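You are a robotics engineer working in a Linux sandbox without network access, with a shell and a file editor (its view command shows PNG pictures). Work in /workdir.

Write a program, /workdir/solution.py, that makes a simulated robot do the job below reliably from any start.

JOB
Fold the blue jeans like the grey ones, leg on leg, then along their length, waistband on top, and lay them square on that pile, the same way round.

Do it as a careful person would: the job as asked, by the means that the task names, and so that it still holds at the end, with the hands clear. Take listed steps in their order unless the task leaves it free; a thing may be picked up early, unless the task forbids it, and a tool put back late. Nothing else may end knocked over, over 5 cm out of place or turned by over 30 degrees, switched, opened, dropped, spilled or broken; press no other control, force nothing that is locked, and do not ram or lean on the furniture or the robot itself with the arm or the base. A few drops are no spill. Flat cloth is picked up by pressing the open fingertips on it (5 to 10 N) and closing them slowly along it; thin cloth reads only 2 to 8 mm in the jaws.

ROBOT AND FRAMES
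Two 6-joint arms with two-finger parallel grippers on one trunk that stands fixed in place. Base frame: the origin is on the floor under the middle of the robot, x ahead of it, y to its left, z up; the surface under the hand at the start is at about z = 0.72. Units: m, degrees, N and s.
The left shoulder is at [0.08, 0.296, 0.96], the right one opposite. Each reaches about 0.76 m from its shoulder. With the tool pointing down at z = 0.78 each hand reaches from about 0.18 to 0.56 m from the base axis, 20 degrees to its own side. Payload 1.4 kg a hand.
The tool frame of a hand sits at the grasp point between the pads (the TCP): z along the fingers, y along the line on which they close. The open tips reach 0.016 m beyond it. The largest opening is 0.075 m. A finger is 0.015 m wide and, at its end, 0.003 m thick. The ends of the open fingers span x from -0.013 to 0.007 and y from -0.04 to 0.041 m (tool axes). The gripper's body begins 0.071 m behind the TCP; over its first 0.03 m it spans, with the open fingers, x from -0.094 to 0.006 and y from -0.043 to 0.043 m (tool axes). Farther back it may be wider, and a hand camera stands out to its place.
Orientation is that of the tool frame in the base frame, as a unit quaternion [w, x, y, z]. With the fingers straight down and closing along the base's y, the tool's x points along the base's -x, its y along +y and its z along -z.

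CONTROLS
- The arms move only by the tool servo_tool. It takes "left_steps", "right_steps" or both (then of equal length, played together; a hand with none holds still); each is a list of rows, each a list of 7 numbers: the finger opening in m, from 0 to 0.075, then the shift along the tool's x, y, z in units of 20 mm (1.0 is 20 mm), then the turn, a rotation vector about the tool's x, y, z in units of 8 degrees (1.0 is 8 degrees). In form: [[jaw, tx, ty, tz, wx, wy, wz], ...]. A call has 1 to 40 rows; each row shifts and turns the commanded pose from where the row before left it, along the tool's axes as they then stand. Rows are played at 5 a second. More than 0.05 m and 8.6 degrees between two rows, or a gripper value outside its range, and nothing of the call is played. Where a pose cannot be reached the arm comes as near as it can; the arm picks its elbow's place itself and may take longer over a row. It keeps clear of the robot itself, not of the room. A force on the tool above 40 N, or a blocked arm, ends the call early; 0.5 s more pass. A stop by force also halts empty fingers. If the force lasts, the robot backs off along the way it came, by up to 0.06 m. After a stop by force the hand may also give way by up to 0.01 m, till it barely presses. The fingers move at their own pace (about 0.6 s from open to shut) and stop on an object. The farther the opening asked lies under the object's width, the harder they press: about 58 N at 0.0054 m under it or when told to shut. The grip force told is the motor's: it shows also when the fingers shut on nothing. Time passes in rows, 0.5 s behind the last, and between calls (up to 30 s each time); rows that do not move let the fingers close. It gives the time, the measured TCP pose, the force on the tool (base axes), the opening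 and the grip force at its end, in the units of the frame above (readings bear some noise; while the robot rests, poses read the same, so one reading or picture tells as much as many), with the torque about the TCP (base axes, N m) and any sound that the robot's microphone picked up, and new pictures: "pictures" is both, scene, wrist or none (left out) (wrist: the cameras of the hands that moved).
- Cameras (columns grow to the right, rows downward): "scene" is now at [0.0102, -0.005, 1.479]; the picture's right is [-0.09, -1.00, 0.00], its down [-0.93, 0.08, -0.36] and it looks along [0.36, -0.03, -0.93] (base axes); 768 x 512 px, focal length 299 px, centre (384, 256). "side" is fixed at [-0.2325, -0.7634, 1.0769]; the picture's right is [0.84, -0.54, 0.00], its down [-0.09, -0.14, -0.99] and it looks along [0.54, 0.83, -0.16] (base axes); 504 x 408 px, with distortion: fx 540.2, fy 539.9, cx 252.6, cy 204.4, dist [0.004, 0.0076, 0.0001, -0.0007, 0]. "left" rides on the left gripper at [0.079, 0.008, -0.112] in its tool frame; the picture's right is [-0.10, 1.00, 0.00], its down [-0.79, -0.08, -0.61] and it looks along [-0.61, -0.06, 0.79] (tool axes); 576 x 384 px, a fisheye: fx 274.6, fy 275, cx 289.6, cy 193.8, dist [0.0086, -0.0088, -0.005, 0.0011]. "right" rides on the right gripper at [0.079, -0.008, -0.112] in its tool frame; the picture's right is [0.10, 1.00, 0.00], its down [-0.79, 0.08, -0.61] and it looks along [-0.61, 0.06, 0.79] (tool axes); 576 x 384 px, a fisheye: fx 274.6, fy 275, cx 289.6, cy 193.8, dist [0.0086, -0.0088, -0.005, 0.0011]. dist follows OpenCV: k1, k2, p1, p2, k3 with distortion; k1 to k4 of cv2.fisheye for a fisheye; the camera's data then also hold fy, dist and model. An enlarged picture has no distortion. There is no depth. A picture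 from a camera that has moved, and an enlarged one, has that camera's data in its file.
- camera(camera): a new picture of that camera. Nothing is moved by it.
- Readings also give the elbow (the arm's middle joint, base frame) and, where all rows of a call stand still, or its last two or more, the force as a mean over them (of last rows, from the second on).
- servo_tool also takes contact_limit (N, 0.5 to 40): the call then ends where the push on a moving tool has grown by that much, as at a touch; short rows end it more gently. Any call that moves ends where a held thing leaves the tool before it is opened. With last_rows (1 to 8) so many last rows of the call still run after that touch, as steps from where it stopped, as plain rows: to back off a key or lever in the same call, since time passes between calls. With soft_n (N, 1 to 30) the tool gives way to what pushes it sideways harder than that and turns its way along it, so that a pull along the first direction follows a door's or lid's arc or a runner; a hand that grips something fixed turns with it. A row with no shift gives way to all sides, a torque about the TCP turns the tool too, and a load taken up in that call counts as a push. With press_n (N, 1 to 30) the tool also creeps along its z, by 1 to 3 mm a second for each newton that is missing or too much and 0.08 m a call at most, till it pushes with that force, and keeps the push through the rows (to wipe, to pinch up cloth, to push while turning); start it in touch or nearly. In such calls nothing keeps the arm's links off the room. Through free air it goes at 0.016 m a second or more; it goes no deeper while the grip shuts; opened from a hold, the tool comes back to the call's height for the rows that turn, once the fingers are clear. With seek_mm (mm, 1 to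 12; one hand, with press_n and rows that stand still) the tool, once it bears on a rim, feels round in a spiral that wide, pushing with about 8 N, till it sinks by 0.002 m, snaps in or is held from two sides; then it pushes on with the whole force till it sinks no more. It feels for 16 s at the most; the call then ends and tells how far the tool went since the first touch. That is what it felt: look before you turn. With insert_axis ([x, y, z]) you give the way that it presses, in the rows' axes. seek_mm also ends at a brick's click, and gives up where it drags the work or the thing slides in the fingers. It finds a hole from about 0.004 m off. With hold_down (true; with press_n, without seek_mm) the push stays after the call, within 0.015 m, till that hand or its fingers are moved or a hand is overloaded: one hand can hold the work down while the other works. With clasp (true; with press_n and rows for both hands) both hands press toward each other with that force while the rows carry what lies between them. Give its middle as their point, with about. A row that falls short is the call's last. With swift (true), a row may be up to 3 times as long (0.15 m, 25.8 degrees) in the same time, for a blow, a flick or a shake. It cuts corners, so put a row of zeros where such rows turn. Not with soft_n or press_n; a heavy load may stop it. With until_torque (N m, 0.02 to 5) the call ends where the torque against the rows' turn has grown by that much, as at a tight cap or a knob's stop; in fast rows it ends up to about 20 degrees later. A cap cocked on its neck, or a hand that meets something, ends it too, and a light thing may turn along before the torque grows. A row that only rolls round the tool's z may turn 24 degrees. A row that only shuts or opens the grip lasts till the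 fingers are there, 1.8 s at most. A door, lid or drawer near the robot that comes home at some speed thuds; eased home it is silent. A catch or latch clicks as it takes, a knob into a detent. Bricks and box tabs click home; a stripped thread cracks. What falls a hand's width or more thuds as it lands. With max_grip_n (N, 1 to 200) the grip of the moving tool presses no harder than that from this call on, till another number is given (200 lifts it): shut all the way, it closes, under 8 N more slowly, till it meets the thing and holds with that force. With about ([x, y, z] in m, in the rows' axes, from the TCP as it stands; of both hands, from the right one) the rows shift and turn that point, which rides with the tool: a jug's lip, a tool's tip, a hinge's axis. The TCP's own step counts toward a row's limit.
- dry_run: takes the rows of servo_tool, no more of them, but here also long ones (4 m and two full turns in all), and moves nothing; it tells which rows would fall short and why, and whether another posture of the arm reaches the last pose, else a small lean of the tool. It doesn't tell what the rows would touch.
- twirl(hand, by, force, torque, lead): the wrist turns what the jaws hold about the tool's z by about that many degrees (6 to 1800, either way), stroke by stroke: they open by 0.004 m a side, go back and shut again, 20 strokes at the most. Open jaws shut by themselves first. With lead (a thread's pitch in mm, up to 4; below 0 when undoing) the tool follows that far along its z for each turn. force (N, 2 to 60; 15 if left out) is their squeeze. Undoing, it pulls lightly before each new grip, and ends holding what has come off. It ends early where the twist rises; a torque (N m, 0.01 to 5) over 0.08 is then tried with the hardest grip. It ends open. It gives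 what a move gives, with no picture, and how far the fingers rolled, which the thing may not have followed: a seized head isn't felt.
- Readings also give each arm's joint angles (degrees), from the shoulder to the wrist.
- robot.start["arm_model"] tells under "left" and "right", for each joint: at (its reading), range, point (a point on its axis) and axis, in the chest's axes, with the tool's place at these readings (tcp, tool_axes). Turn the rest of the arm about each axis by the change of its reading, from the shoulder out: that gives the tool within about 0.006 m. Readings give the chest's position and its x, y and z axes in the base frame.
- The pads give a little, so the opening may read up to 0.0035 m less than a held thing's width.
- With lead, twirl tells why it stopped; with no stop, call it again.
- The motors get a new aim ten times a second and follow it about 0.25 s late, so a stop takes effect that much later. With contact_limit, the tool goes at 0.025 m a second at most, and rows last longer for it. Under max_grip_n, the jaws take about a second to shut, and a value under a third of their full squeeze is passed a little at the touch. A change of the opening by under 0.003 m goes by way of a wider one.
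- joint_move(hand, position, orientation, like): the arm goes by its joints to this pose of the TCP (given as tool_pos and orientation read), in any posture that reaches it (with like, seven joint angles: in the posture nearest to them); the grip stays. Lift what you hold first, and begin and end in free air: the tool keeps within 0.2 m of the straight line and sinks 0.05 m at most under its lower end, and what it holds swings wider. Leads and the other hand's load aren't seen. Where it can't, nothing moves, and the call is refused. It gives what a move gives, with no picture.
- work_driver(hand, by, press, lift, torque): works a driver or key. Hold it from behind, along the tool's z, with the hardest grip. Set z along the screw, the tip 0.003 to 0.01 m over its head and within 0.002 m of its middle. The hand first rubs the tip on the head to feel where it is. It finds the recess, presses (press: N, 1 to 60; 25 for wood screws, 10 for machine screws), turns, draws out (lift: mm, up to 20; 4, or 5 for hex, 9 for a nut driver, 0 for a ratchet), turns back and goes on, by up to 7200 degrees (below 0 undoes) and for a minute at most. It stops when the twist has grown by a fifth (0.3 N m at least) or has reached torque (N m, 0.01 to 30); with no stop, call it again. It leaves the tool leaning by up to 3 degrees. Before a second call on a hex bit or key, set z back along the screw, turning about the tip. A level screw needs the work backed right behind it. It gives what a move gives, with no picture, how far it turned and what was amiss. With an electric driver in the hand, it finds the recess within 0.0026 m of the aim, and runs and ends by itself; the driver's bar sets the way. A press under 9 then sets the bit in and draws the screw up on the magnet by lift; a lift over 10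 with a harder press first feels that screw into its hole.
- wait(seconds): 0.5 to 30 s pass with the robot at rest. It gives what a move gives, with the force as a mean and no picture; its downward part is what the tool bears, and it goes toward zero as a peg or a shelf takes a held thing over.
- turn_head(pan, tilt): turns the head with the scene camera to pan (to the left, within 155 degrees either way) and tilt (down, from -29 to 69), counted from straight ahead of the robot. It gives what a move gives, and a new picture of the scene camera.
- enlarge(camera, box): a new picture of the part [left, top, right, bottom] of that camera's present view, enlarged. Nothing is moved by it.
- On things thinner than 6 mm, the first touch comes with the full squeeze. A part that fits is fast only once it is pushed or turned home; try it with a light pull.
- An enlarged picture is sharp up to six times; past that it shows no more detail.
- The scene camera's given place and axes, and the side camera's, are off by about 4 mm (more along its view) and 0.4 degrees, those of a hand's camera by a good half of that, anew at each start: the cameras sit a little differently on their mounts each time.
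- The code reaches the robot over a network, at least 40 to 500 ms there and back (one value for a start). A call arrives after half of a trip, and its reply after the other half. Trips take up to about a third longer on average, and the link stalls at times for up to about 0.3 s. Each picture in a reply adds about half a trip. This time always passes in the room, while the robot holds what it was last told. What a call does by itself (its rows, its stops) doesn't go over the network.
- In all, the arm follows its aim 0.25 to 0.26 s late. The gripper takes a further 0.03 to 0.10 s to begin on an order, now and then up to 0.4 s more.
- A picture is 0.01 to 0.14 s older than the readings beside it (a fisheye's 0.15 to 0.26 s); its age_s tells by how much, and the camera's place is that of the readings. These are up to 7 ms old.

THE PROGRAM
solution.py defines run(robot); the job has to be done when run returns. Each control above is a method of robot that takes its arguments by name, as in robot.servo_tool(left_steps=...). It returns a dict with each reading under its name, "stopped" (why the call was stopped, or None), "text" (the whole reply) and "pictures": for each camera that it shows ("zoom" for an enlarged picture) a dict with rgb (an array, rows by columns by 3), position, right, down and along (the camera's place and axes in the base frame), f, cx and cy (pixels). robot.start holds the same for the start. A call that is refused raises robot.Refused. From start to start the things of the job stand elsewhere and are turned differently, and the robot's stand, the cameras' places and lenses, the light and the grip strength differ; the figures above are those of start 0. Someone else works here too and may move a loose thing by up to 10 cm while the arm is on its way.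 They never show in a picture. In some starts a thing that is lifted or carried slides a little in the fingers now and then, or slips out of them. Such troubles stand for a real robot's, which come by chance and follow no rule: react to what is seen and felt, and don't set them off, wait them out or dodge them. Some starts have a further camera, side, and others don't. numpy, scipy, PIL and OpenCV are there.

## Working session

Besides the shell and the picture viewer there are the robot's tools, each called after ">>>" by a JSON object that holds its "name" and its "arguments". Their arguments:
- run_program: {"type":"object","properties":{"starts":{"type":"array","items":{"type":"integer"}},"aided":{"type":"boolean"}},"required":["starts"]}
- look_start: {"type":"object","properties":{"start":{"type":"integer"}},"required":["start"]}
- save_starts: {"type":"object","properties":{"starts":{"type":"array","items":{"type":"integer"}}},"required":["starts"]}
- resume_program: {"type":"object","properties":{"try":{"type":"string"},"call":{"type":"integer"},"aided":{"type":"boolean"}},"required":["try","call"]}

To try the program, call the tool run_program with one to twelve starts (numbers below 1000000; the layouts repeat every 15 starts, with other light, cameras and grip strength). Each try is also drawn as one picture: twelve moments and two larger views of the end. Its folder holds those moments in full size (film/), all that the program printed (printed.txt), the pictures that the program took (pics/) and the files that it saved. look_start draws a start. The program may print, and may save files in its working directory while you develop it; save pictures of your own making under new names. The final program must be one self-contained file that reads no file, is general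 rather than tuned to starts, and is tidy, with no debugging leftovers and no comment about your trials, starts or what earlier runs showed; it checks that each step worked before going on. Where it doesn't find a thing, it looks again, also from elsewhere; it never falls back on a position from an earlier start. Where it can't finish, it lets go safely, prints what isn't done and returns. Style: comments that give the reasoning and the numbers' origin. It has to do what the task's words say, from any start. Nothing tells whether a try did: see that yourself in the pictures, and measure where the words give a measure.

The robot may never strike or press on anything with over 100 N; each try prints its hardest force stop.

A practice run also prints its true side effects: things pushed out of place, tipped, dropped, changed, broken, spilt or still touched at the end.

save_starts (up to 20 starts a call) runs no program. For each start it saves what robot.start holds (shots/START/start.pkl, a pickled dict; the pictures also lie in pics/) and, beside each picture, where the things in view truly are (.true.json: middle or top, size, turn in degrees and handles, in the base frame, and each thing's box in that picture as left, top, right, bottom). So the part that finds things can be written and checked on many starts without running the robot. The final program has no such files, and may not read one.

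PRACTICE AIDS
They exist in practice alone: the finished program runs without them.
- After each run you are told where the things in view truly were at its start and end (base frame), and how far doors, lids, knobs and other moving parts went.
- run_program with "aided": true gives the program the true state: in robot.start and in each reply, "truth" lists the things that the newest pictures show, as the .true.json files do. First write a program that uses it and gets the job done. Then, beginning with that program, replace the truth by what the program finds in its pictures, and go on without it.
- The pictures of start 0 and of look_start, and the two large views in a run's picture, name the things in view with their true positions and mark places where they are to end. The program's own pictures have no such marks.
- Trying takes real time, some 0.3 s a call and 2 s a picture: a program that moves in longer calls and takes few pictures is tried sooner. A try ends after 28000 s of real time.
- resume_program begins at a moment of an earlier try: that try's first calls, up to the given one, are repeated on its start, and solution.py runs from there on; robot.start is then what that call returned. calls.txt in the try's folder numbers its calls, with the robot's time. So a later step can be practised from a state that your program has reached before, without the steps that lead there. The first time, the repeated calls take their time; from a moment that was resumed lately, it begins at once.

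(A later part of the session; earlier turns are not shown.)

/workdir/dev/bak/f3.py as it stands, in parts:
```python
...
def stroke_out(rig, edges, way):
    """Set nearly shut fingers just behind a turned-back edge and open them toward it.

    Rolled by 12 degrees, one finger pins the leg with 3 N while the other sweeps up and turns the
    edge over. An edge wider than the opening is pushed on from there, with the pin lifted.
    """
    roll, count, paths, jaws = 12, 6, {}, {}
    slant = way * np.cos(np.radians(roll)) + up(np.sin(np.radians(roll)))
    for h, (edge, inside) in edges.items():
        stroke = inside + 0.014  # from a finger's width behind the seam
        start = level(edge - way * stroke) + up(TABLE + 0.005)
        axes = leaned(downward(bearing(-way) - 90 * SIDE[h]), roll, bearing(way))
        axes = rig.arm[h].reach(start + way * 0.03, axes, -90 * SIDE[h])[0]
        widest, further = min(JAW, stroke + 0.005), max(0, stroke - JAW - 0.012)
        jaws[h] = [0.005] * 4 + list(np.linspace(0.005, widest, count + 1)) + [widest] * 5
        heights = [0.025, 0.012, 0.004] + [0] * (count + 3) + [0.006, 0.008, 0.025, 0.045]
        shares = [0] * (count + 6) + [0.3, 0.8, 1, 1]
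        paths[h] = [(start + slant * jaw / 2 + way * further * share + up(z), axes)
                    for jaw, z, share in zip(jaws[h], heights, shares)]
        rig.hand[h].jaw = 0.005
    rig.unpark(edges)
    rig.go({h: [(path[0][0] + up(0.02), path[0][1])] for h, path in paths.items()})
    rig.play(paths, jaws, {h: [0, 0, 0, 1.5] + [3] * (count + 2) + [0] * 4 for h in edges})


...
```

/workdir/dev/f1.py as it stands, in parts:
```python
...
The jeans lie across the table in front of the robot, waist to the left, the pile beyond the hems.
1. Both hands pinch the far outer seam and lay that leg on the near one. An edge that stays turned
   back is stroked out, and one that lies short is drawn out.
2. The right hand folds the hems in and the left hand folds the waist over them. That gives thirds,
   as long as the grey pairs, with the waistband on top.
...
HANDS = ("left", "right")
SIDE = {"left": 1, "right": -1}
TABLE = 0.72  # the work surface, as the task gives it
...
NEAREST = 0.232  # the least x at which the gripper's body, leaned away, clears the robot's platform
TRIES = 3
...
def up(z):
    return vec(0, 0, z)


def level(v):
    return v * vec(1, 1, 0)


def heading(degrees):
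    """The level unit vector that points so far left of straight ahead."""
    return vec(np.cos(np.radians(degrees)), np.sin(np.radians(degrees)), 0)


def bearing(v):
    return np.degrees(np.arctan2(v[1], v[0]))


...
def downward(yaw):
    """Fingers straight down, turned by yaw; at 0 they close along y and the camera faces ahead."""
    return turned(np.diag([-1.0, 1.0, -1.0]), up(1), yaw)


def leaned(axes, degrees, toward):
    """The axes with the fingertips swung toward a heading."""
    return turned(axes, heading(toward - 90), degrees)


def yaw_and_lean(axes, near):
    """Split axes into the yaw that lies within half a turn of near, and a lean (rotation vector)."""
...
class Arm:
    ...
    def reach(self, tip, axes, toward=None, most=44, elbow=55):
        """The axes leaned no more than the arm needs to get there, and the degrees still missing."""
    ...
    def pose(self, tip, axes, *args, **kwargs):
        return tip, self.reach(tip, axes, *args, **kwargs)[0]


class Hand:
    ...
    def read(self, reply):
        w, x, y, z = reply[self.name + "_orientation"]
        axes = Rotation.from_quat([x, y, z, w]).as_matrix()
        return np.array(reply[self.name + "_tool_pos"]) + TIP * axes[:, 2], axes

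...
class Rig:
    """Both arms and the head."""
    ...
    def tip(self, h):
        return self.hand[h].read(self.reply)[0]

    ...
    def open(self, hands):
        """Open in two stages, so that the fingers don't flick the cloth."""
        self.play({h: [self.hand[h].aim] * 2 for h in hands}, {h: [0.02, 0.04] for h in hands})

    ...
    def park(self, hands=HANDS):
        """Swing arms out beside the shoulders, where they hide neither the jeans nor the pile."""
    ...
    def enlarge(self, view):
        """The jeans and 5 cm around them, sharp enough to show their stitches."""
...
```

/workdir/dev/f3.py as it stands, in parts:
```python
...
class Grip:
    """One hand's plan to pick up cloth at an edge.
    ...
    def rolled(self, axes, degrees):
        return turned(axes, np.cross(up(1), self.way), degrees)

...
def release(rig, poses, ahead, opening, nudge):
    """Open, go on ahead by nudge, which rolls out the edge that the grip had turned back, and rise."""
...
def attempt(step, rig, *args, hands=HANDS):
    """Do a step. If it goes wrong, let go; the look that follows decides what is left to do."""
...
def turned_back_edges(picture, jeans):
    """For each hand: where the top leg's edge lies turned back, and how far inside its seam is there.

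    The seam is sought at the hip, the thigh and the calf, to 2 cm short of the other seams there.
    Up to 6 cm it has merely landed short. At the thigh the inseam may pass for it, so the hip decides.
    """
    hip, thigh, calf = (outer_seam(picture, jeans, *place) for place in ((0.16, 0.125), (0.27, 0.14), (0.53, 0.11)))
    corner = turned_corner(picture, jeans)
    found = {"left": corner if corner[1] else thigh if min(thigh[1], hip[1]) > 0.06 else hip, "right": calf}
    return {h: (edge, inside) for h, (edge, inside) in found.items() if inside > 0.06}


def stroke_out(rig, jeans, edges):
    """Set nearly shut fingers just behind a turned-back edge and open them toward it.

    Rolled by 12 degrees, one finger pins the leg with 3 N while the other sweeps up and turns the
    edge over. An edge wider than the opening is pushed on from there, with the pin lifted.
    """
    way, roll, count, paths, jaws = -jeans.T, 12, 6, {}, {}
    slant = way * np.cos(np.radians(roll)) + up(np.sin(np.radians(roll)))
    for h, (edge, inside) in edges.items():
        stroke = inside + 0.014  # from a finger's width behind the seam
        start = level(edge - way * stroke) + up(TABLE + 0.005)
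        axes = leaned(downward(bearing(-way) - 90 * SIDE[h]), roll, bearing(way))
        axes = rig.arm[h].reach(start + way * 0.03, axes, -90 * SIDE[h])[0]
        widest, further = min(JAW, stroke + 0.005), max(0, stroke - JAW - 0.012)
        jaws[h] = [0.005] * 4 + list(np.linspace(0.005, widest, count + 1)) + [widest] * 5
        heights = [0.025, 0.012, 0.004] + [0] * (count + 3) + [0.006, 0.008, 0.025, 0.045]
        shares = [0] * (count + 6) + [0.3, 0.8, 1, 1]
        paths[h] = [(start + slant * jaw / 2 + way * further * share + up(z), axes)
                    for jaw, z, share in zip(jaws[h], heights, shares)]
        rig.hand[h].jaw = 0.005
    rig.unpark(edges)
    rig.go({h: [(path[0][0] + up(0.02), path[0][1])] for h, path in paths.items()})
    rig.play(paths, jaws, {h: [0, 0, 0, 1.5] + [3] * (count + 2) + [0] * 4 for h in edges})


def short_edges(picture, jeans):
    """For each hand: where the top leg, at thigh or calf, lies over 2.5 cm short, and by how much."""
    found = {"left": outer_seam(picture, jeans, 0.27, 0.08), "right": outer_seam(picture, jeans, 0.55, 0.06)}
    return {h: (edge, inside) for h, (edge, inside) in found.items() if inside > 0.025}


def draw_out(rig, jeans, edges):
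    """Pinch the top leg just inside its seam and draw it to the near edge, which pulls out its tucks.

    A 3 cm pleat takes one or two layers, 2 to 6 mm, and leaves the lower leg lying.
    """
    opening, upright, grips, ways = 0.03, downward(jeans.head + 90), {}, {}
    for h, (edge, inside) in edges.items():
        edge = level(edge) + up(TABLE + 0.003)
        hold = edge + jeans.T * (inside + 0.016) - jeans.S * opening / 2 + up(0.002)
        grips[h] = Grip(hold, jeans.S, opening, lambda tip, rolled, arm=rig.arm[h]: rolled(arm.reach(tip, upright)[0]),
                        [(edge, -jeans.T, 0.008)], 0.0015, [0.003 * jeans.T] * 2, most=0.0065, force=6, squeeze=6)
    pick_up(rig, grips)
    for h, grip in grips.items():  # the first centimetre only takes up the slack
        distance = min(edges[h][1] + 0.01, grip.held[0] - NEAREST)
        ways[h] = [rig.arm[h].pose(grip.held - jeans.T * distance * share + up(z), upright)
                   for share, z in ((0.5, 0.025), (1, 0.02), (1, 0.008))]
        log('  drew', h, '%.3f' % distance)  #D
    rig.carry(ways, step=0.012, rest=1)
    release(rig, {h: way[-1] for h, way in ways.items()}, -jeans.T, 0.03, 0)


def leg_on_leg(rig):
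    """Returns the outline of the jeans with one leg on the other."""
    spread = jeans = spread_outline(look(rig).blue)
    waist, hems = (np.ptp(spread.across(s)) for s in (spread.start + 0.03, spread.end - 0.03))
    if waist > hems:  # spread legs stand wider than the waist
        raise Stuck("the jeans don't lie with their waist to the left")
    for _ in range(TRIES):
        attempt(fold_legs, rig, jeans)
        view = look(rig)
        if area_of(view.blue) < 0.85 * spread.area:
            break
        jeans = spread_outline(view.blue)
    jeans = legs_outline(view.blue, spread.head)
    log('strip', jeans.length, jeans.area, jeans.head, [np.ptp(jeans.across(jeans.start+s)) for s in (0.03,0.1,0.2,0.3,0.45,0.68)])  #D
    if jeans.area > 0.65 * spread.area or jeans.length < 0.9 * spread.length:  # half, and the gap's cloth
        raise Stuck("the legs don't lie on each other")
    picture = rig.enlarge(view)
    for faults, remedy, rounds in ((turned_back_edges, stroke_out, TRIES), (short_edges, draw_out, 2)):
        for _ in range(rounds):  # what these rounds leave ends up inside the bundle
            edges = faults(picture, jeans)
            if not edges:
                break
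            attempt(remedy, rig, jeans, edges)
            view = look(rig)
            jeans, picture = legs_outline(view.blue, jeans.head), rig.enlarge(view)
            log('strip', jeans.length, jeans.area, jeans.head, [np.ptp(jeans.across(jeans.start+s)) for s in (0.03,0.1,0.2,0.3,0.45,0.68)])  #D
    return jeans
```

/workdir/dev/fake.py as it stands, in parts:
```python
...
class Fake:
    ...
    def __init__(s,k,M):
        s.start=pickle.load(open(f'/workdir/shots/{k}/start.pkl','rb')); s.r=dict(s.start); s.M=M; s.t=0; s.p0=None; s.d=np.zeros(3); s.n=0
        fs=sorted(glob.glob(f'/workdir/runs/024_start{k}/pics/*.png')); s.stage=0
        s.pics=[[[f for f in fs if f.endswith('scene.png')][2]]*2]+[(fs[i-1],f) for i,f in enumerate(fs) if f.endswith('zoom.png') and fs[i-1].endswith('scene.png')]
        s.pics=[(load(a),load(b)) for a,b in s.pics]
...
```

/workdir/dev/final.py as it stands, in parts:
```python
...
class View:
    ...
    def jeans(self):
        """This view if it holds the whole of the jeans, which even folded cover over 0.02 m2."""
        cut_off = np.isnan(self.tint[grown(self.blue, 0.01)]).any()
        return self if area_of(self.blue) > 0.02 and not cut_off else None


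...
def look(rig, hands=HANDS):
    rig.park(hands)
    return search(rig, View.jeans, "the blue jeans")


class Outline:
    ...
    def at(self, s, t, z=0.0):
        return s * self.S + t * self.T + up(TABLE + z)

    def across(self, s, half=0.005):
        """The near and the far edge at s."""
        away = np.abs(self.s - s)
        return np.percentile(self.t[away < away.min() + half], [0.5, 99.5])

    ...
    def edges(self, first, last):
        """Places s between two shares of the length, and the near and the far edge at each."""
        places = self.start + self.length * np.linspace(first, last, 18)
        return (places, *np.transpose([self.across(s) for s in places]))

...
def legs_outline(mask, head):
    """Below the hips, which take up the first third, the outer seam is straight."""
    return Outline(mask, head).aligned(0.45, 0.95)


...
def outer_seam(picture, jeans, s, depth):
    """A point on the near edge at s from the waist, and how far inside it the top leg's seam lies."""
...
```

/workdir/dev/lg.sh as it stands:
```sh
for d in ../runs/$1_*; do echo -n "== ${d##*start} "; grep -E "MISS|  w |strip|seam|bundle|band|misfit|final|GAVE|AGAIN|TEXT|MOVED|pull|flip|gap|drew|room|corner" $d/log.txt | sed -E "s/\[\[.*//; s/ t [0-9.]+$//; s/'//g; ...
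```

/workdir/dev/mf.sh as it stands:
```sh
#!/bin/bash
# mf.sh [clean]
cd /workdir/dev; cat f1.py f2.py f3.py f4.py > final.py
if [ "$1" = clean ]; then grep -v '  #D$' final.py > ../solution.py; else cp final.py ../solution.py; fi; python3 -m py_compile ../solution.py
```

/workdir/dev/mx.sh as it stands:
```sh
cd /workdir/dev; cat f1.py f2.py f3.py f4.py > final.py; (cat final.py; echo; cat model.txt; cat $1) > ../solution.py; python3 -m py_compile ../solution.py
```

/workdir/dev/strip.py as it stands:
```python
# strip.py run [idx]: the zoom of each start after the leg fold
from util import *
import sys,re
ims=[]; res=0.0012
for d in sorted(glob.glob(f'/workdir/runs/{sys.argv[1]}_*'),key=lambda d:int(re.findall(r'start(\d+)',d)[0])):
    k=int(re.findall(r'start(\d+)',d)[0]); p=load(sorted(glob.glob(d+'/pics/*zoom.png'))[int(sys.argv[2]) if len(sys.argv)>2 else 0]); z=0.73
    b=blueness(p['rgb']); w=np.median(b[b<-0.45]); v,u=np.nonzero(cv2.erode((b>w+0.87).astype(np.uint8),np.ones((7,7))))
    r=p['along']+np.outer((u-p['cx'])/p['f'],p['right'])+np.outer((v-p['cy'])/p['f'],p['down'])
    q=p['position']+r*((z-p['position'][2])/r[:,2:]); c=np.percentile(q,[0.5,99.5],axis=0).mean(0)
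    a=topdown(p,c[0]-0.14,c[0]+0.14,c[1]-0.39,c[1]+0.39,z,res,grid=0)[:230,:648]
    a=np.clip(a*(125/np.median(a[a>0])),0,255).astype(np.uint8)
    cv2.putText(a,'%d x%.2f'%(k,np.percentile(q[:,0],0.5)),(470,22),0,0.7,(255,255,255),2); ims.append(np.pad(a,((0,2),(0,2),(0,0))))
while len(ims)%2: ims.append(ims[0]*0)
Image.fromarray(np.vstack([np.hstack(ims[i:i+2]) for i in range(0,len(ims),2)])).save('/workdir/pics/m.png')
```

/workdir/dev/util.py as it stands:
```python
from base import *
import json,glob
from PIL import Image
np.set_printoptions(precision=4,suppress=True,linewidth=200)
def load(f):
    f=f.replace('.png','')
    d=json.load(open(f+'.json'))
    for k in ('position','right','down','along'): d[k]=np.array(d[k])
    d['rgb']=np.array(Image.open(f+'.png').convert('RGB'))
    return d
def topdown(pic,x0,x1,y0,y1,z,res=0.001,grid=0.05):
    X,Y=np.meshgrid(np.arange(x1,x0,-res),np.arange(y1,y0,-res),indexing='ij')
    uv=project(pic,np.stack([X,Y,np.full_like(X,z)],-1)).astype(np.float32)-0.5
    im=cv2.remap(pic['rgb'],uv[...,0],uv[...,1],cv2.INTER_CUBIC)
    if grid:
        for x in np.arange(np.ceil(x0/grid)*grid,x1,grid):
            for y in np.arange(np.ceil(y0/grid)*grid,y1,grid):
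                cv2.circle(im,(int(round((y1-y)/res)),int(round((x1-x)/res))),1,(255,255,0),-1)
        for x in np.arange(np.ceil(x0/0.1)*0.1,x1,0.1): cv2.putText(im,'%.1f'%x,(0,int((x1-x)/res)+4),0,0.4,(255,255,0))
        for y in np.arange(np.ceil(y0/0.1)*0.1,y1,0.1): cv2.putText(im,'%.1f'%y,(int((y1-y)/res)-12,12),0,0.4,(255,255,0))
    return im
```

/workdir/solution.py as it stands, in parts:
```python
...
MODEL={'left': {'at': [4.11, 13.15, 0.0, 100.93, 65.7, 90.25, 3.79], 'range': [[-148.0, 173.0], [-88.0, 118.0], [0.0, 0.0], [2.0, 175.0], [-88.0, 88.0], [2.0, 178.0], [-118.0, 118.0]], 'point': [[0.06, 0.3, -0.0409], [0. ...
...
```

View /workdir/pics/m.png

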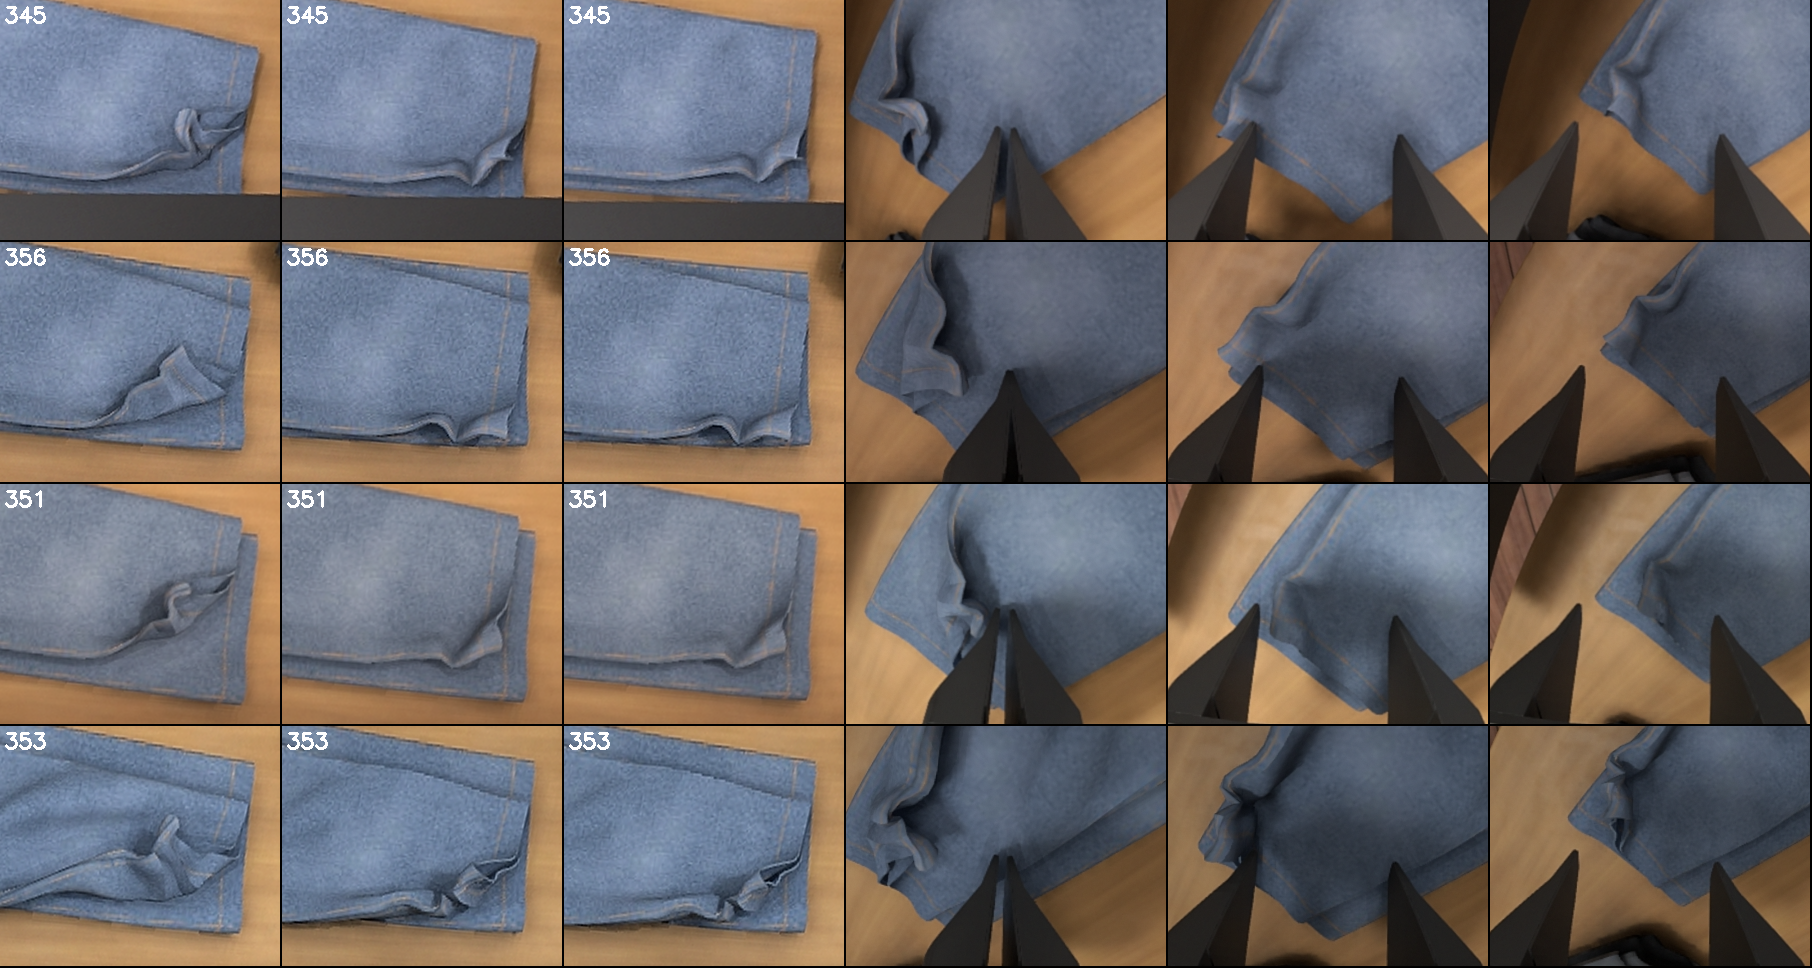

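```bash
cd /workdir/dev; cat > ed.py <<'E'
def edit(f,pairs):
    s=open(f).read()
    for a,b in pairs:
        assert s.count(a)==1,(f,a[:60],s.count(a))
        s=s.replace(a,b)
    open(f,'w').write(s)
E
python3 - <<'E'
from ed import edit
edit('f3.py',[
('''    """For each hand: where the top leg's edge lies turned back, and how far inside its seam is there.
''','''    """For each hand: where the top leg's edge lies turned back, and the shift from there to its seam.
'''),
('''    return {h: (edge, inside) for h, (edge, inside) in found.items() if inside > 0.06}


def stroke_out(rig, jeans, edges):
''','''    return {h: (edge, inside * jeans.T) for h, (edge, inside) in found.items() if inside > 0.06}


def short_edges(picture, jeans):
    """The same where the top leg, at thigh or calf, lies over 2.5 cm short."""
    found = {"left": outer_seam(picture, jeans, 0.27, 0.08), "right": outer_seam(picture, jeans, 0.55, 0.06)}
    return {h: (edge, inside * jeans.T) for h, (edge, inside) in found.items() if inside > 0.025}


def pinched_edges(picture, jeans):
    """The same for the two pleats. What the fingers held has not turned over with the leg.

    It lies back by twice the grip's depth and bend: 6.5 cm at the hip, 9 cm across the hem's corner.
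    """
    hip, short = jeans.start + 0.08, min(outer_seam(picture, jeans, 0.55, 0.06)[1], 0.02)
    corner = jeans.at(jeans.end - 0.01, jeans.across(jeans.end - 0.02)[0] + short)
    return {"left": (jeans.at(hip, jeans.across(hip)[0]), 0.065 * jeans.T),
            "right": (corner, 0.09 * heading(jeans.head + 125))}


def stroke_out(rig, edges):
'''),
('''    way, roll, count, paths, jaws = -jeans.T, 12, 6, {}, {}
    slant = way * np.cos(np.radians(roll)) + up(np.sin(np.radians(roll)))
    for h, (edge, inside) in edges.items():
        stroke = inside + 0.014  # from a finger's width behind the seam
        start = level(edge - way * stroke) + up(TABLE + 0.005)
        axes = leaned(downward(bearing(-way) - 90 * SIDE[h]), roll, bearing(way))
        axes = rig.arm[h].reach(start + way * 0.03, axes, -90 * SIDE[h])[0]
''','''    roll, count, paths, jaws = 12, 6, {}, {}
    for h, (edge, inward) in edges.items():
        way, stroke = heading(bearing(-inward)), np.linalg.norm(inward) + 0.014  # a finger's width more
        slant = way * np.cos(np.radians(roll)) + up(np.sin(np.radians(roll)))
        start = level(edge - way * stroke) + up(TABLE + 0.005)
        azimuth = rig.arm[h].azimuth(start)
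        yaw = azimuth + (bearing(way) - azimuth) % 180 - 90  # of two that would do, the easier for the wrist
        axes = rig.arm[h].reach(start + way * 0.04, leaned(downward(yaw), roll, bearing(way)), -90 * SIDE[h])[0]
'''),
('''def short_edges(picture, jeans):
    """For each hand: where the top leg, at thigh or calf, lies over 2.5 cm short, and by how much."""
    found = {"left": outer_seam(picture, jeans, 0.27, 0.08), "right": outer_seam(picture, jeans, 0.55, 0.06)}
    return {h: (edge, inside) for h, (edge, inside) in found.items() if inside > 0.025}


def draw_out(rig, jeans, edges):
''','''def draw_out(rig, edges):
'''),
('''    opening, upright, grips, ways = 0.03, downward(jeans.head + 90), {}, {}
    for h, (edge, inside) in edges.items():
        edge = level(edge) + up(TABLE + 0.003)
        hold = edge + jeans.T * (inside + 0.016) - jeans.S * opening / 2 + up(0.002)
        grips[h] = Grip(hold, jeans.S, opening, lambda tip, rolled, arm=rig.arm[h]: rolled(arm.reach(tip, upright)[0]),
                        [(edge, -jeans.T, 0.008)], 0.0015, [0.003 * jeans.T] * 2, most=0.0065, force=6, squeeze=6)
    pick_up(rig, grips)
    for h, grip in grips.items():  # the first centimetre only takes up the slack
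        distance = min(edges[h][1] + 0.01, grip.held[0] - NEAREST)
        ways[h] = [rig.arm[h].pose(grip.held - jeans.T * distance * share + up(z), upright)
''','''    yaw = bearing(sum(inward for _, inward in edges.values()))
    out, along, upright = -heading(yaw), heading(yaw - 90), downward(yaw)
    opening, grips, ways = 0.03, {}, {}
    for h, (edge, inward) in edges.items():
        edge = level(edge) + up(TABLE + 0.003)
        hold = edge + inward - out * 0.016 - along * opening / 2 + up(0.002)
        grips[h] = Grip(hold, along, opening, lambda tip, rolled, arm=rig.arm[h]: rolled(arm.reach(tip, upright)[0]),
                        [(edge, out, 0.008)], 0.0015, [-0.003 * out] * 2, most=0.0065, force=6, squeeze=6)
    pick_up(rig, grips)
    for h, grip in grips.items():  # the first centimetre only takes up the slack
        distance = min(np.linalg.norm(edges[h][1]) + 0.01, grip.held[0] - NEAREST)
        ways[h] = [rig.arm[h].pose(grip.held + out * distance * share + up(z), upright)
'''),
('''    release(rig, {h: way[-1] for h, way in ways.items()}, -jeans.T, 0.03, 0)
''','''    release(rig, {h: way[-1] for h, way in ways.items()}, out, 0.03, 0)
'''),
('''    for faults, remedy, rounds in ((turned_back_edges, stroke_out, TRIES), (short_edges, draw_out, 2)):
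''','''    for faults, remedy, rounds in ((turned_back_edges, stroke_out, TRIES), (short_edges, draw_out, 2),
                                   (pinched_edges, stroke_out, 1)):
'''),
('''            attempt(remedy, rig, jeans, edges)
''','''            attempt(remedy, rig, edges)
'''),
])
edit('f1.py',[('''1. Both hands pinch the far outer seam and lay that leg on the near one. An edge that stays turned
   back is stroked out, and one that lies short is drawn out.
''','''1. Both hands pinch the far outer seam and lay that leg on the near one. An edge that lies short is
   drawn out; one that stays turned back is stroked out, and so are the two pinched places.
''')])
E
cat > x3.py <<'E'


_run=run
def run(robot):
    if robot.start['time']==0 and 'truth' not in robot.start: return _run(robot)
    if robot.start['time']==0: return leg_on_leg(Rig(robot))
    robot.start['arm_model']=MODEL
    rig=Rig(robot); rig.parked=set(HANDS)
    for i in range(2):
        view=look(rig); jeans=legs_outline(view.blue,-94); z=rig.enlarge(view)
        if i<1: stroke_out(rig,pinched_edges(z,jeans))
E
bash mx.sh x3.py
cat > tdry.py <<'E'
# exercise the step-1 remedies on a kinematic stand-in
import pickle,glob,numpy as np, final as M
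from util import *
from fake import Fake
class Fk(Fake):
    def __init__(s,k):
        s.start=pickle.load(open(f'/workdir/shots/{k%15}/start.pkl','rb')); s.r=dict(s.start); s.t=0; s.p0=None; s.d=np.zeros(3); s.n=0; s.stage=0
        fs=sorted(glob.glob(f'/workdir/runs/047_start{k}/pics/*.png')); i=[f.endswith('zoom.png') for f in fs].index(True); s.pics=[(load(fs[i-1]),load(fs[i]))]
M.edge_error=lambda *a:0.001
pu=M.pick_up
def pick_up(rig,grips):
    for g in grips.values(): g.most=1
    pu(rig,grips)
M.pick_up=pick_up
for k in (347,348,350):
    f=Fk(k); rig=M.Rig(f); v=M.look(rig); j=M.legs_outline(v.blue,-94); z=rig.enlarge(v)
    for a,b in ((M.turned_back_edges,M.stroke_out),(M.short_edges,M.draw_out),(M.pinched_edges,M.stroke_out)):
        e=a(z,j)
        if e: b(rig,e)
        print(k,a.__name__,{h:(x[0][:2].round(3).tolist(),x[1][:2].round(3).tolist(),rig.tip(h).round(3).tolist(),round(M.yaw_and_lean(rig.hand[h].aim[1],0)[0])) for h,x in e.items()}); rig.park()
E
python3 tdry.py
```

```text
347 turned_back_edges {'left': ([0.28, 0.063], [0.103, -0.01], [0.33, 0.052, 0.79], -95), 'right': ([0.235, -0.304], [0.063, -0.006], [0.28, -0.304, 0.786], 85)}
347 short_edges {'right': ([0.233, -0.324], [0.059, -0.006], [0.24, -0.325, 0.81], -5)}
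347 pinched_edges {'left': ([0.308, 0.141], [0.065, -0.006], [0.352, 0.131, 0.789], -95), 'right': ([0.237, -0.476], [0.078, 0.044], [0.283, -0.458, 0.788], -60)}
348 turned_back_edges {}
348 short_edges {'left': ([0.293, 0.123], [0.047, -0.004], [0.297, 0.116, 0.814], -5), 'right': ([0.272, -0.156], [0.036, -0.003], [0.278, -0.152, 0.812], -5)}
348 pinched_edges {'left': ([0.346, 0.309], [0.065, -0.006], [0.393, 0.309, 0.789], 85), 'right': ([0.277, -0.308], [0.078, 0.044], [0.326, -0.287, 0.787], -60)}
350 turned_back_edges {}
350 short_edges {'left': ([0.222, 0.059], [0.04, -0.005], [0.231, 0.054, 0.814], -7), 'right': ([0.198, -0.22], [0.031, -0.004], [0.233, -0.219, 0.811], -7)}
350 pinched_edges {'left': ([0.278, 0.244], [0.065, -0.007], [0.324, 0.234, 0.787], -97), 'right': ([0.201, -0.376], [0.079, 0.043], [0.25, -0.357, 0.785], -62)}
```

```bash
cd /workdir/dev; ./mf.sh
```

```text
(no output)
```

>>> {"name": "run_program", "arguments": {"starts": [358,359,360,361,362,363,364,365,366,367,368,369]}}

```text
start 358: the program ran to its end; ended at 220 s after 80 calls; force stops 0; side effects: none; picture: runs/052_start358/film.png
truly, at the start (base frame, m): blue jeans middle [0.417, 0.023, 0.724]
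truly, at the end (base frame, m): blue jeans middle [0.382, -0.461, 0.79]; folded grey jeans middle [0.382, -0.49, 0.76], turned -81.0 degrees; folded grey jeans middle [0.39, -0.488, 0.733], turned -83.0 degrees
Done: the jeans lie on the pile, 16 mm and 7 degrees off it.

start 359: the program ran to its end; ended at 170 s after 70 calls; force stops 0; side effects: none; picture: runs/052_start359/film.png
truly, at the start (base frame, m): blue jeans middle [0.452, -0.083, 0.724]
truly, at the end (base frame, m): blue jeans middle [0.4, -0.622, 0.788]; folded grey jeans middle [0.394, -0.619, 0.76], turned -93.0 degrees; folded grey jeans middle [0.402, -0.618, 0.733], turned -95.0 degrees
Done: the jeans lie on the pile, 8 mm and 1 degrees off it.

start 360: the program ran to its end; ended at 200 s after 81 calls; force stops 0; side effects: none; picture: runs/052_start360/film.png
truly, at the start (base frame, m): blue jeans middle [0.417, 0.023, 0.724]
truly, at the end (base frame, m): blue jeans middle [0.349, -0.519, 0.787]; folded grey jeans middle [0.359, -0.507, 0.76], turned -88.0 degrees; folded grey jeans middle [0.366, -0.505, 0.733], turned -91.0 degrees; gold baseball topper middle [0.191, -0.952, 0.763], turned 45.0 degrees
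Done: the jeans lie on the pile, 5 mm and 2 degrees off it.

start 361: the program ran to its end; ended at 238 s after 99 calls; force stops 1, the hardest at 40 N; side effects: none; picture: runs/052_start361/film.png
truly, at the start (base frame, m): blue jeans middle [0.417, 0.023, 0.724]
truly, at the end (base frame, m): blue jeans middle [0.342, -0.514, 0.786]; folded grey jeans middle [0.35, -0.503, 0.76], turned -76.0 degrees; folded grey jeans middle [0.357, -0.5, 0.733], turned -79.0 degrees; gold baseball topper middle [0.191, -0.952, 0.763], turned 45.0 degrees
Done: the jeans lie on the pile, 10 mm and 1 degrees off it.

start 362: the program ran to its end; ended at 197 s after 83 calls; force stops 0; side effects: none; picture: runs/052_start362/film.png
truly, at the start (base frame, m): blue jeans middle [0.452, -0.154, 0.724]
truly, at the end (base frame, m): blue jeans middle [0.418, -0.679, 0.787]; folded grey jeans middle [0.398, -0.686, 0.76], turned -96.0 degrees; folded grey jeans middle [0.406, -0.686, 0.733], turned -98.0 degrees
Done: the jeans lie on the pile, 10 mm and 0 degrees off it.

start 363: the program ran to its end; ended at 216 s after 81 calls; force stops 0; side effects: none; picture: runs/052_start363/film.png
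truly, at the start (base frame, m): blue jeans middle [0.487, 0.023, 0.724]; folded grey jeans middle [0.408, -0.523, 0.76], turned -92.0 degrees; folded grey jeans middle [0.416, -0.522, 0.733], turned -95.0 degrees
truly, at the end (base frame, m): blue jeans middle [0.403, -0.517, 0.788]; folded grey jeans middle [0.409, -0.523, 0.76], turned -92.0 degrees; folded grey jeans middle [0.416, -0.522, 0.733], turned -95.0 degrees
Done: the jeans lie on the pile, 9 mm and 0 degrees off it.

start 364: the program ran to its end; ended at 169 s after 75 calls; force stops 0; side effects: none; picture: runs/052_start364/film.png
truly, at the start (base frame, m): blue jeans middle [0.452, 0.129, 0.724]; folded grey jeans middle [0.423, -0.394, 0.76], turned -100.0 degrees
truly, at the end (base frame, m): blue jeans middle [0.422, -0.393, 0.787]; gold baseball topper middle [0.226, -0.846, 0.763], turned 45.0 degrees; gold acorn nut middle [0.322, -0.842, 0.74], turned 45.0 degrees; folded grey jeans middle [0.424, -0.394, 0.76], turned -100.0 degrees
Done: the jeans lie on the pile, 5 mm and 5 degrees off it.

start 365: the program ran to its end; ended at 203 s after 88 calls; force stops 0; side effects: none; picture: runs/052_start365/film.png
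truly, at the start (base frame, m): blue jeans middle [0.417, -0.048, 0.724]; folded grey jeans middle [0.375, -0.574, 0.76], turned -112.0 degrees; folded grey jeans middle [0.383, -0.576, 0.733], turned -115.0 degrees
truly, at the end (base frame, m): blue jeans middle [0.378, -0.573, 0.788]; folded grey jeans middle [0.376, -0.574, 0.76], turned -112.0 degrees; folded grey jeans middle [0.383, -0.576, 0.733], turned -115.0 degrees
Done: the jeans lie on the pile, 2 mm and 2 degrees off it.

start 366: the program ran to its end; ended at 164 s after 69 calls; force stops 0; side effects: none; picture: runs/052_start366/film.png
truly, at the start (base frame, m): blue jeans middle [0.452, -0.012, 0.724]; folded grey jeans middle [0.413, -0.549, 0.76], turned -87.0 degrees; folded grey jeans middle [0.421, -0.548, 0.733], turned -89.0 degrees
truly, at the end (base frame, m): blue jeans middle [0.419, -0.541, 0.792]; folded grey jeans middle [0.414, -0.549, 0.76], turned -87.0 degrees; folded grey jeans middle [0.422, -0.548, 0.733], turned -89.0 degrees
Done: the jeans lie on the pile, 4 mm and 1 degrees off it.

start 367: the program ran to its end; ended at 175 s after 73 calls; force stops 0; side effects: none; picture: runs/052_start367/film.png
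truly, at the start (base frame, m): blue jeans middle [0.417, -0.048, 0.724]
truly, at the end (base frame, m): blue jeans middle [0.36, -0.586, 0.788]; folded grey jeans middle [0.364, -0.58, 0.76], turned -100.0 degrees; folded grey jeans middle [0.372, -0.581, 0.733], turned -103.0 degrees
Done: the jeans lie on the pile, 2 mm and 3 degrees off it.

start 368: the program ran to its end; ended at 343 s after 131 calls; force stops 0; side effects: none; picture: runs/052_start368/film.png
truly, at the start (base frame, m): blue jeans middle [0.523, 0.059, 0.724]
truly, at the end (base frame, m): blue jeans middle [0.54, -0.456, 0.787]; gold baseball topper middle [0.297, -0.917, 0.763], turned 45.0 degrees
Done: the jeans lie on the pile, 18 mm and 4 degrees off it.

start 369: the program ran to its end; ended at 177 s after 76 calls; force stops 0; side effects: none; picture: runs/052_start369/film.png
truly, at the start (base frame, m): blue jeans middle [0.452, -0.012, 0.724]
truly, at the end (base frame, m): blue jeans middle [0.388, -0.543, 0.792]; folded grey jeans middle [0.381, -0.554, 0.76], turned -91.0 degrees; folded grey jeans middle [0.389, -0.553, 0.733], turned -94.0 degrees
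Done: the jeans lie on the pile, 7 mm and 1 degrees off it.
```

```bash
cd /workdir/dev; bash lg.sh 052 | sed -E 's/ corner [^;]*;//g' | cut -c1-1100; python3 fin.py 052; cp ../pics/m.png ../pics/m1.png; python3 strip.py 052 -3
```

```text
== 358  w [L, R] [0.002 0.0054]; MISS [L]; w [L] [0.0036];strip 0.7101 0.1088; 23:0; 8:40; 23:144; 8:40; 24:99; 24:99;strip 0.7046 0.1089; w [L] [0.0056]; room 0.067; room 0.095; w [R] [0.0033]; pull 0.050 ; gap -0.0155 w 0.0056 sg -0.004;bundle 0.2779 0.0484 0.1826 -93.0122; band [0.1604 0.0819 0.1508]; w [R] [0.0126]; flip 180; misfit [-0.0064 0.0142] -7.4124;final [-0.0065 0.0149] -6.9911; band [0.1368 0.1386 0.1837];
== 359  w [L, R] [0.0022 0.0036]; MISS [L]; w [L] [0.0044];strip 0.7157 0.1077; 51:3; 139:56; 18:124; 7:13; 18:89; 18:89;strip 0.7102 0.1081; w [L] [0.0041]; room 0.089; w [R] [0.0083]; pull 0.225 ; gap -0.0010 w 0.0042 sg 0.001;bundle 0.2755 0.0487 0.1912 -93.4392; band [0.1442 0.1077 0.0923]; w [R] [0.0128]; flip 180; misfit [-0.002 -0.008] -0.9427;final [-0.0026 -0.0079] -1.3193; band [0.1184 0.106 0.1788];
== 360  w [L, R] [0.0026 0.0037]; MISS [L]; w [L] [0.0041];strip 0.7132 0.1041; 83:68; 99:87; 34:66;strip 0.7099 0.1101; 18:1; 22:1; 3:22; 22:1; 4:20; 4:20;strip 0.708 0.1104; w [L] [0.006]; room 0.082; w [R] [0.0045]; pull 0.075 ; gap 0.0195 w 0.006 sg 0.002;bundle 0.2691 0.0495 0.1954 -93.8523; band [0.0605 0.1415 0.092 ]; w [R] [0.017]; flip 180; misfit [0.0097 0.0057] 9.0862; misfit [-0.0016 -0.0002] 4.9596;final [-0.0048 0.0018] 2.1117; band [0.1517 0.1796 0.1955];
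== 361  w [L, R] [0.0023 0.0023]; MISS [L, R]; w [L, R] [0.0034 0.0047];strip 0.719 0.1041; 76:70; 95:82; 38:87;strip 0.7112 0.1197; 48:0; 128:1; 8:6; 19:0; 33:1; 33:1;strip 0.7108 0.1197; w [L] [0.0043]; room 0.081; w [R] [0.0039]; pull 0.075 ; gap -0.0030 w 0.0043 sg -0.003;bundle 0.2759 0.0553 0.2213 -93.4453; band [0.1375 0.1584 0.0823]; w [R] [0.0119]; MISS [R]; TEXT [stopped in row 3 (R hand): the force on the tool passed its limit at 40 N (the readings are from after the stop); the commanded pose is now the measured one]; w [R] [0.0112]; MISS [R]; w [R] [0.0121]; flip 180; misfit [-0.0062 0.0267] 4.5546; misfit [-0.0025 -0.0012] -1.6237;final [-0.01 -0.0001] -0.7835; band [0.1251 0.1333 0.1683];
== 362  w [L, R] [0.0052 0.0046];strip 0.7143 0.1115; 33:58; 21:86; 27:128; 21:86; 28:92; w [R] [0.002]; drew R 0.038;strip 0.7132 0.1077; 12:76; 10:70; 10:70;strip 0.7121 0.108; w [L] [0.0051]; room 0.079; room 0.097; w [R] [0.0049]; pull 0.300 ; gap 0.0180 w 0.0041 sg 0.001;bundle 0.2736 0.0508 0.2007 -93.1721; band [0.0377 0.0972 0.087 ]; w [R] [0.0142]; flip 180; misfit [-0. 0.0034] -0.3402;final [0.0086 0.0048] -0.1331; band [0.1324 0.1492 0.1935];
== 363  w [L, R] [0.0049 0.0019]; MISS [R]; w [R] [0.0047];strip 0.7205 0.1068; 93:84; 111:87; 38:81;strip 0.7214 0.1074; 3:15; 7:37; 13:86; 7:37; 15:58; 15:58;strip 0.717 0.1078; w [L] [0.004]; room 0.100; w [R] [0.0051]; pull 0.025 ; gap 0.0285 w 0.004 sg 0.005; gap 0.0060 w 0.004 sg 0.002;bundle 0.2718 0.0514 0.203 -92.5312; band [0.0494 0.1061 0.0882]; w [R] [0.0146]; flip 0; misfit [-0.0107 0.0072] -2.5806;final [-0.0046 0.0082] -0.3957; band [0.1392 0.1932 0.1827];
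== 364  w [L, R] [0.0019 0.0033]; MISS [L]; w [L] [0.0035];strip 0.7158 0.1066; 8:39; 12:91; 5:71; 12:91; 5:49; 5:49;strip 0.7091 0.1063; w [L] [0.0064]; room 0.072; room 0.091; w [R] [0.0034]; pull 0.000 ; gap -0.0285 w 0.0038 sg -0.004;bundle 0.2701 0.0525 0.2113 -94.3373; band [0.038 0.122 0.1666]; w [R] [0.0124]; flip 0; misfit [-0.0058 0.0041] 6.3441;final [-0.0043 0.0032] 5.1196; band [0.0516 0.1663 0.1807];
== 365  w [L, R] [0.0049 0.005 ];strip 0.7192 0.1171; 40:48; 28:79; 21:117; 28:79; 21:112; w [L] [0.0021]; drew L 0.038;strip 0.7164 0.1108; 12:50; 17:98; 17:98;strip 0.7132 0.111; w [L] [0.004]; room 0.066; room 0.094; w [R] [0.0042]; pull 0.000 ; gap 0.0495 w 0.0042 sg 0.004; gap 0.0080 w 0.0039 sg 0.006;bundle 0.2685 0.0513 0.2124 -93.9857; band [0.011 0.1712 0.1906]; w [R] [0.0116]; MISS [R]; w [R] [0.0124]; flip 0; misfit [ 0.0119 -0.0068] 8.9838; misfit [0.006 0.0008] 3.7526;final [0.0006 0.0018] 2.2915; band [0.0879 0.1595 0.1599];
== 366  w [L, R] [0.0048 0.0053];strip 0.7269 0.1115; 3:1; 9:57; 15:141; 9:57; 15:132; 15:132;strip 0.7206 0.1114; w [L] [0.0048]; room 0.090; w [R] [0.0053]; pull 0.150 ; gap 0.0150 w 0.0044 sg -0.000;bundle 0.278 0.0506 0.1952 -95.3017; band [0.0879 0.1388 0.1056]; w [R] [0.0138]; flip 180; misfit [-0. -0.0013] -0.4919;final [0.0018 0.0035] 0.7896; band [0.1572 0.1435 0.1392];
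== 367  w [L, R] [0.0051 0.0015]; MISS [R]; w [R] [0.0034];strip 0.7237 0.112; 25:0; 23:0; 8:75; 23:0; 10:88; 10:88;strip 0.7195 0.1126; w [L] [0.0061]; room 0.084; w [R] [0.0084]; pull 0.000 ; gap -0.0110 w 0.0046 sg 0.002;bundle 0.2724 0.0483 0.1902 -92.3843; band [0.0856 0.1542 0.1355]; w [R] [0.014]; flip 0; misfit [0.0033 0.0039] 4.7522;final [0.0005 0.0017] 2.9692; band [0.1589 0.1883 0.177 ];
== 368  w [L, R] [0.003 0.002]; MISS [R]; w [R] [0.0024]; MISS [R]; w [R] [0.0042];strip 0.7114 0.1186; 78:65; 84:81; 50:97;strip 0.7104 0.118; 73:72; 68:86; 48:107;strip 0.7109 0.1175; 72:68; 62:72; 48:108;strip 0.7109 0.1173; 60:74; 51:98; w [L, R] [0.0002 0.0021]; MISS [L]; w [L] [0.0031]; drew L 0.070; drew R 0.061;strip 0.6862 0.1112; 5:26; 33:7; 33:7;strip 0.7069 0.1149; w [L] [0.0049]; room 0.048; room 0.076; room 0.094; w [R] [0.0052]; pull 0.000 ; gap 0.0320 w 0.0049 sg 0.005; gap 0.0095 w 0.0049 sg 0.005;bundle 0.2608 0.0448 0.1895 -99.5131; band [0.106 0.1444 0.0948]; w [R] [0.0119]; MISS [R]; w [R] [0.0151]; flip 0; misfit [-0.0583 0.0103] 7.7934; misfit [ 0.0027 -0.0012] 3.6973;final [ 0.0177 -0.004] 3.5556; band [0.117 0.1403 0.1499];
== 369  w [L, R] [0.0012 0.0034]; MISS [L]; w [L] [0.0056];strip 0.7205 0.1126; 49:1; 5:7; 19:131; 5:7; 20:123; 20:123;strip 0.7171 0.1125; w [L] [0.0043]; room 0.090; w [R] [0.0038]; pull 0.125 ; gap 0.0045 w 0.0043 sg 0.001;bundle 0.2732 0.049 0.1888 -95.2652; band [0.0839 0.141 0.1776]; w [R] [0.0131]; flip 180; misfit [0.0064 0.0037] 2.2681;final [0.004 0.0056] 1.147; band [0.1658 0.1598 0.1811];
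```

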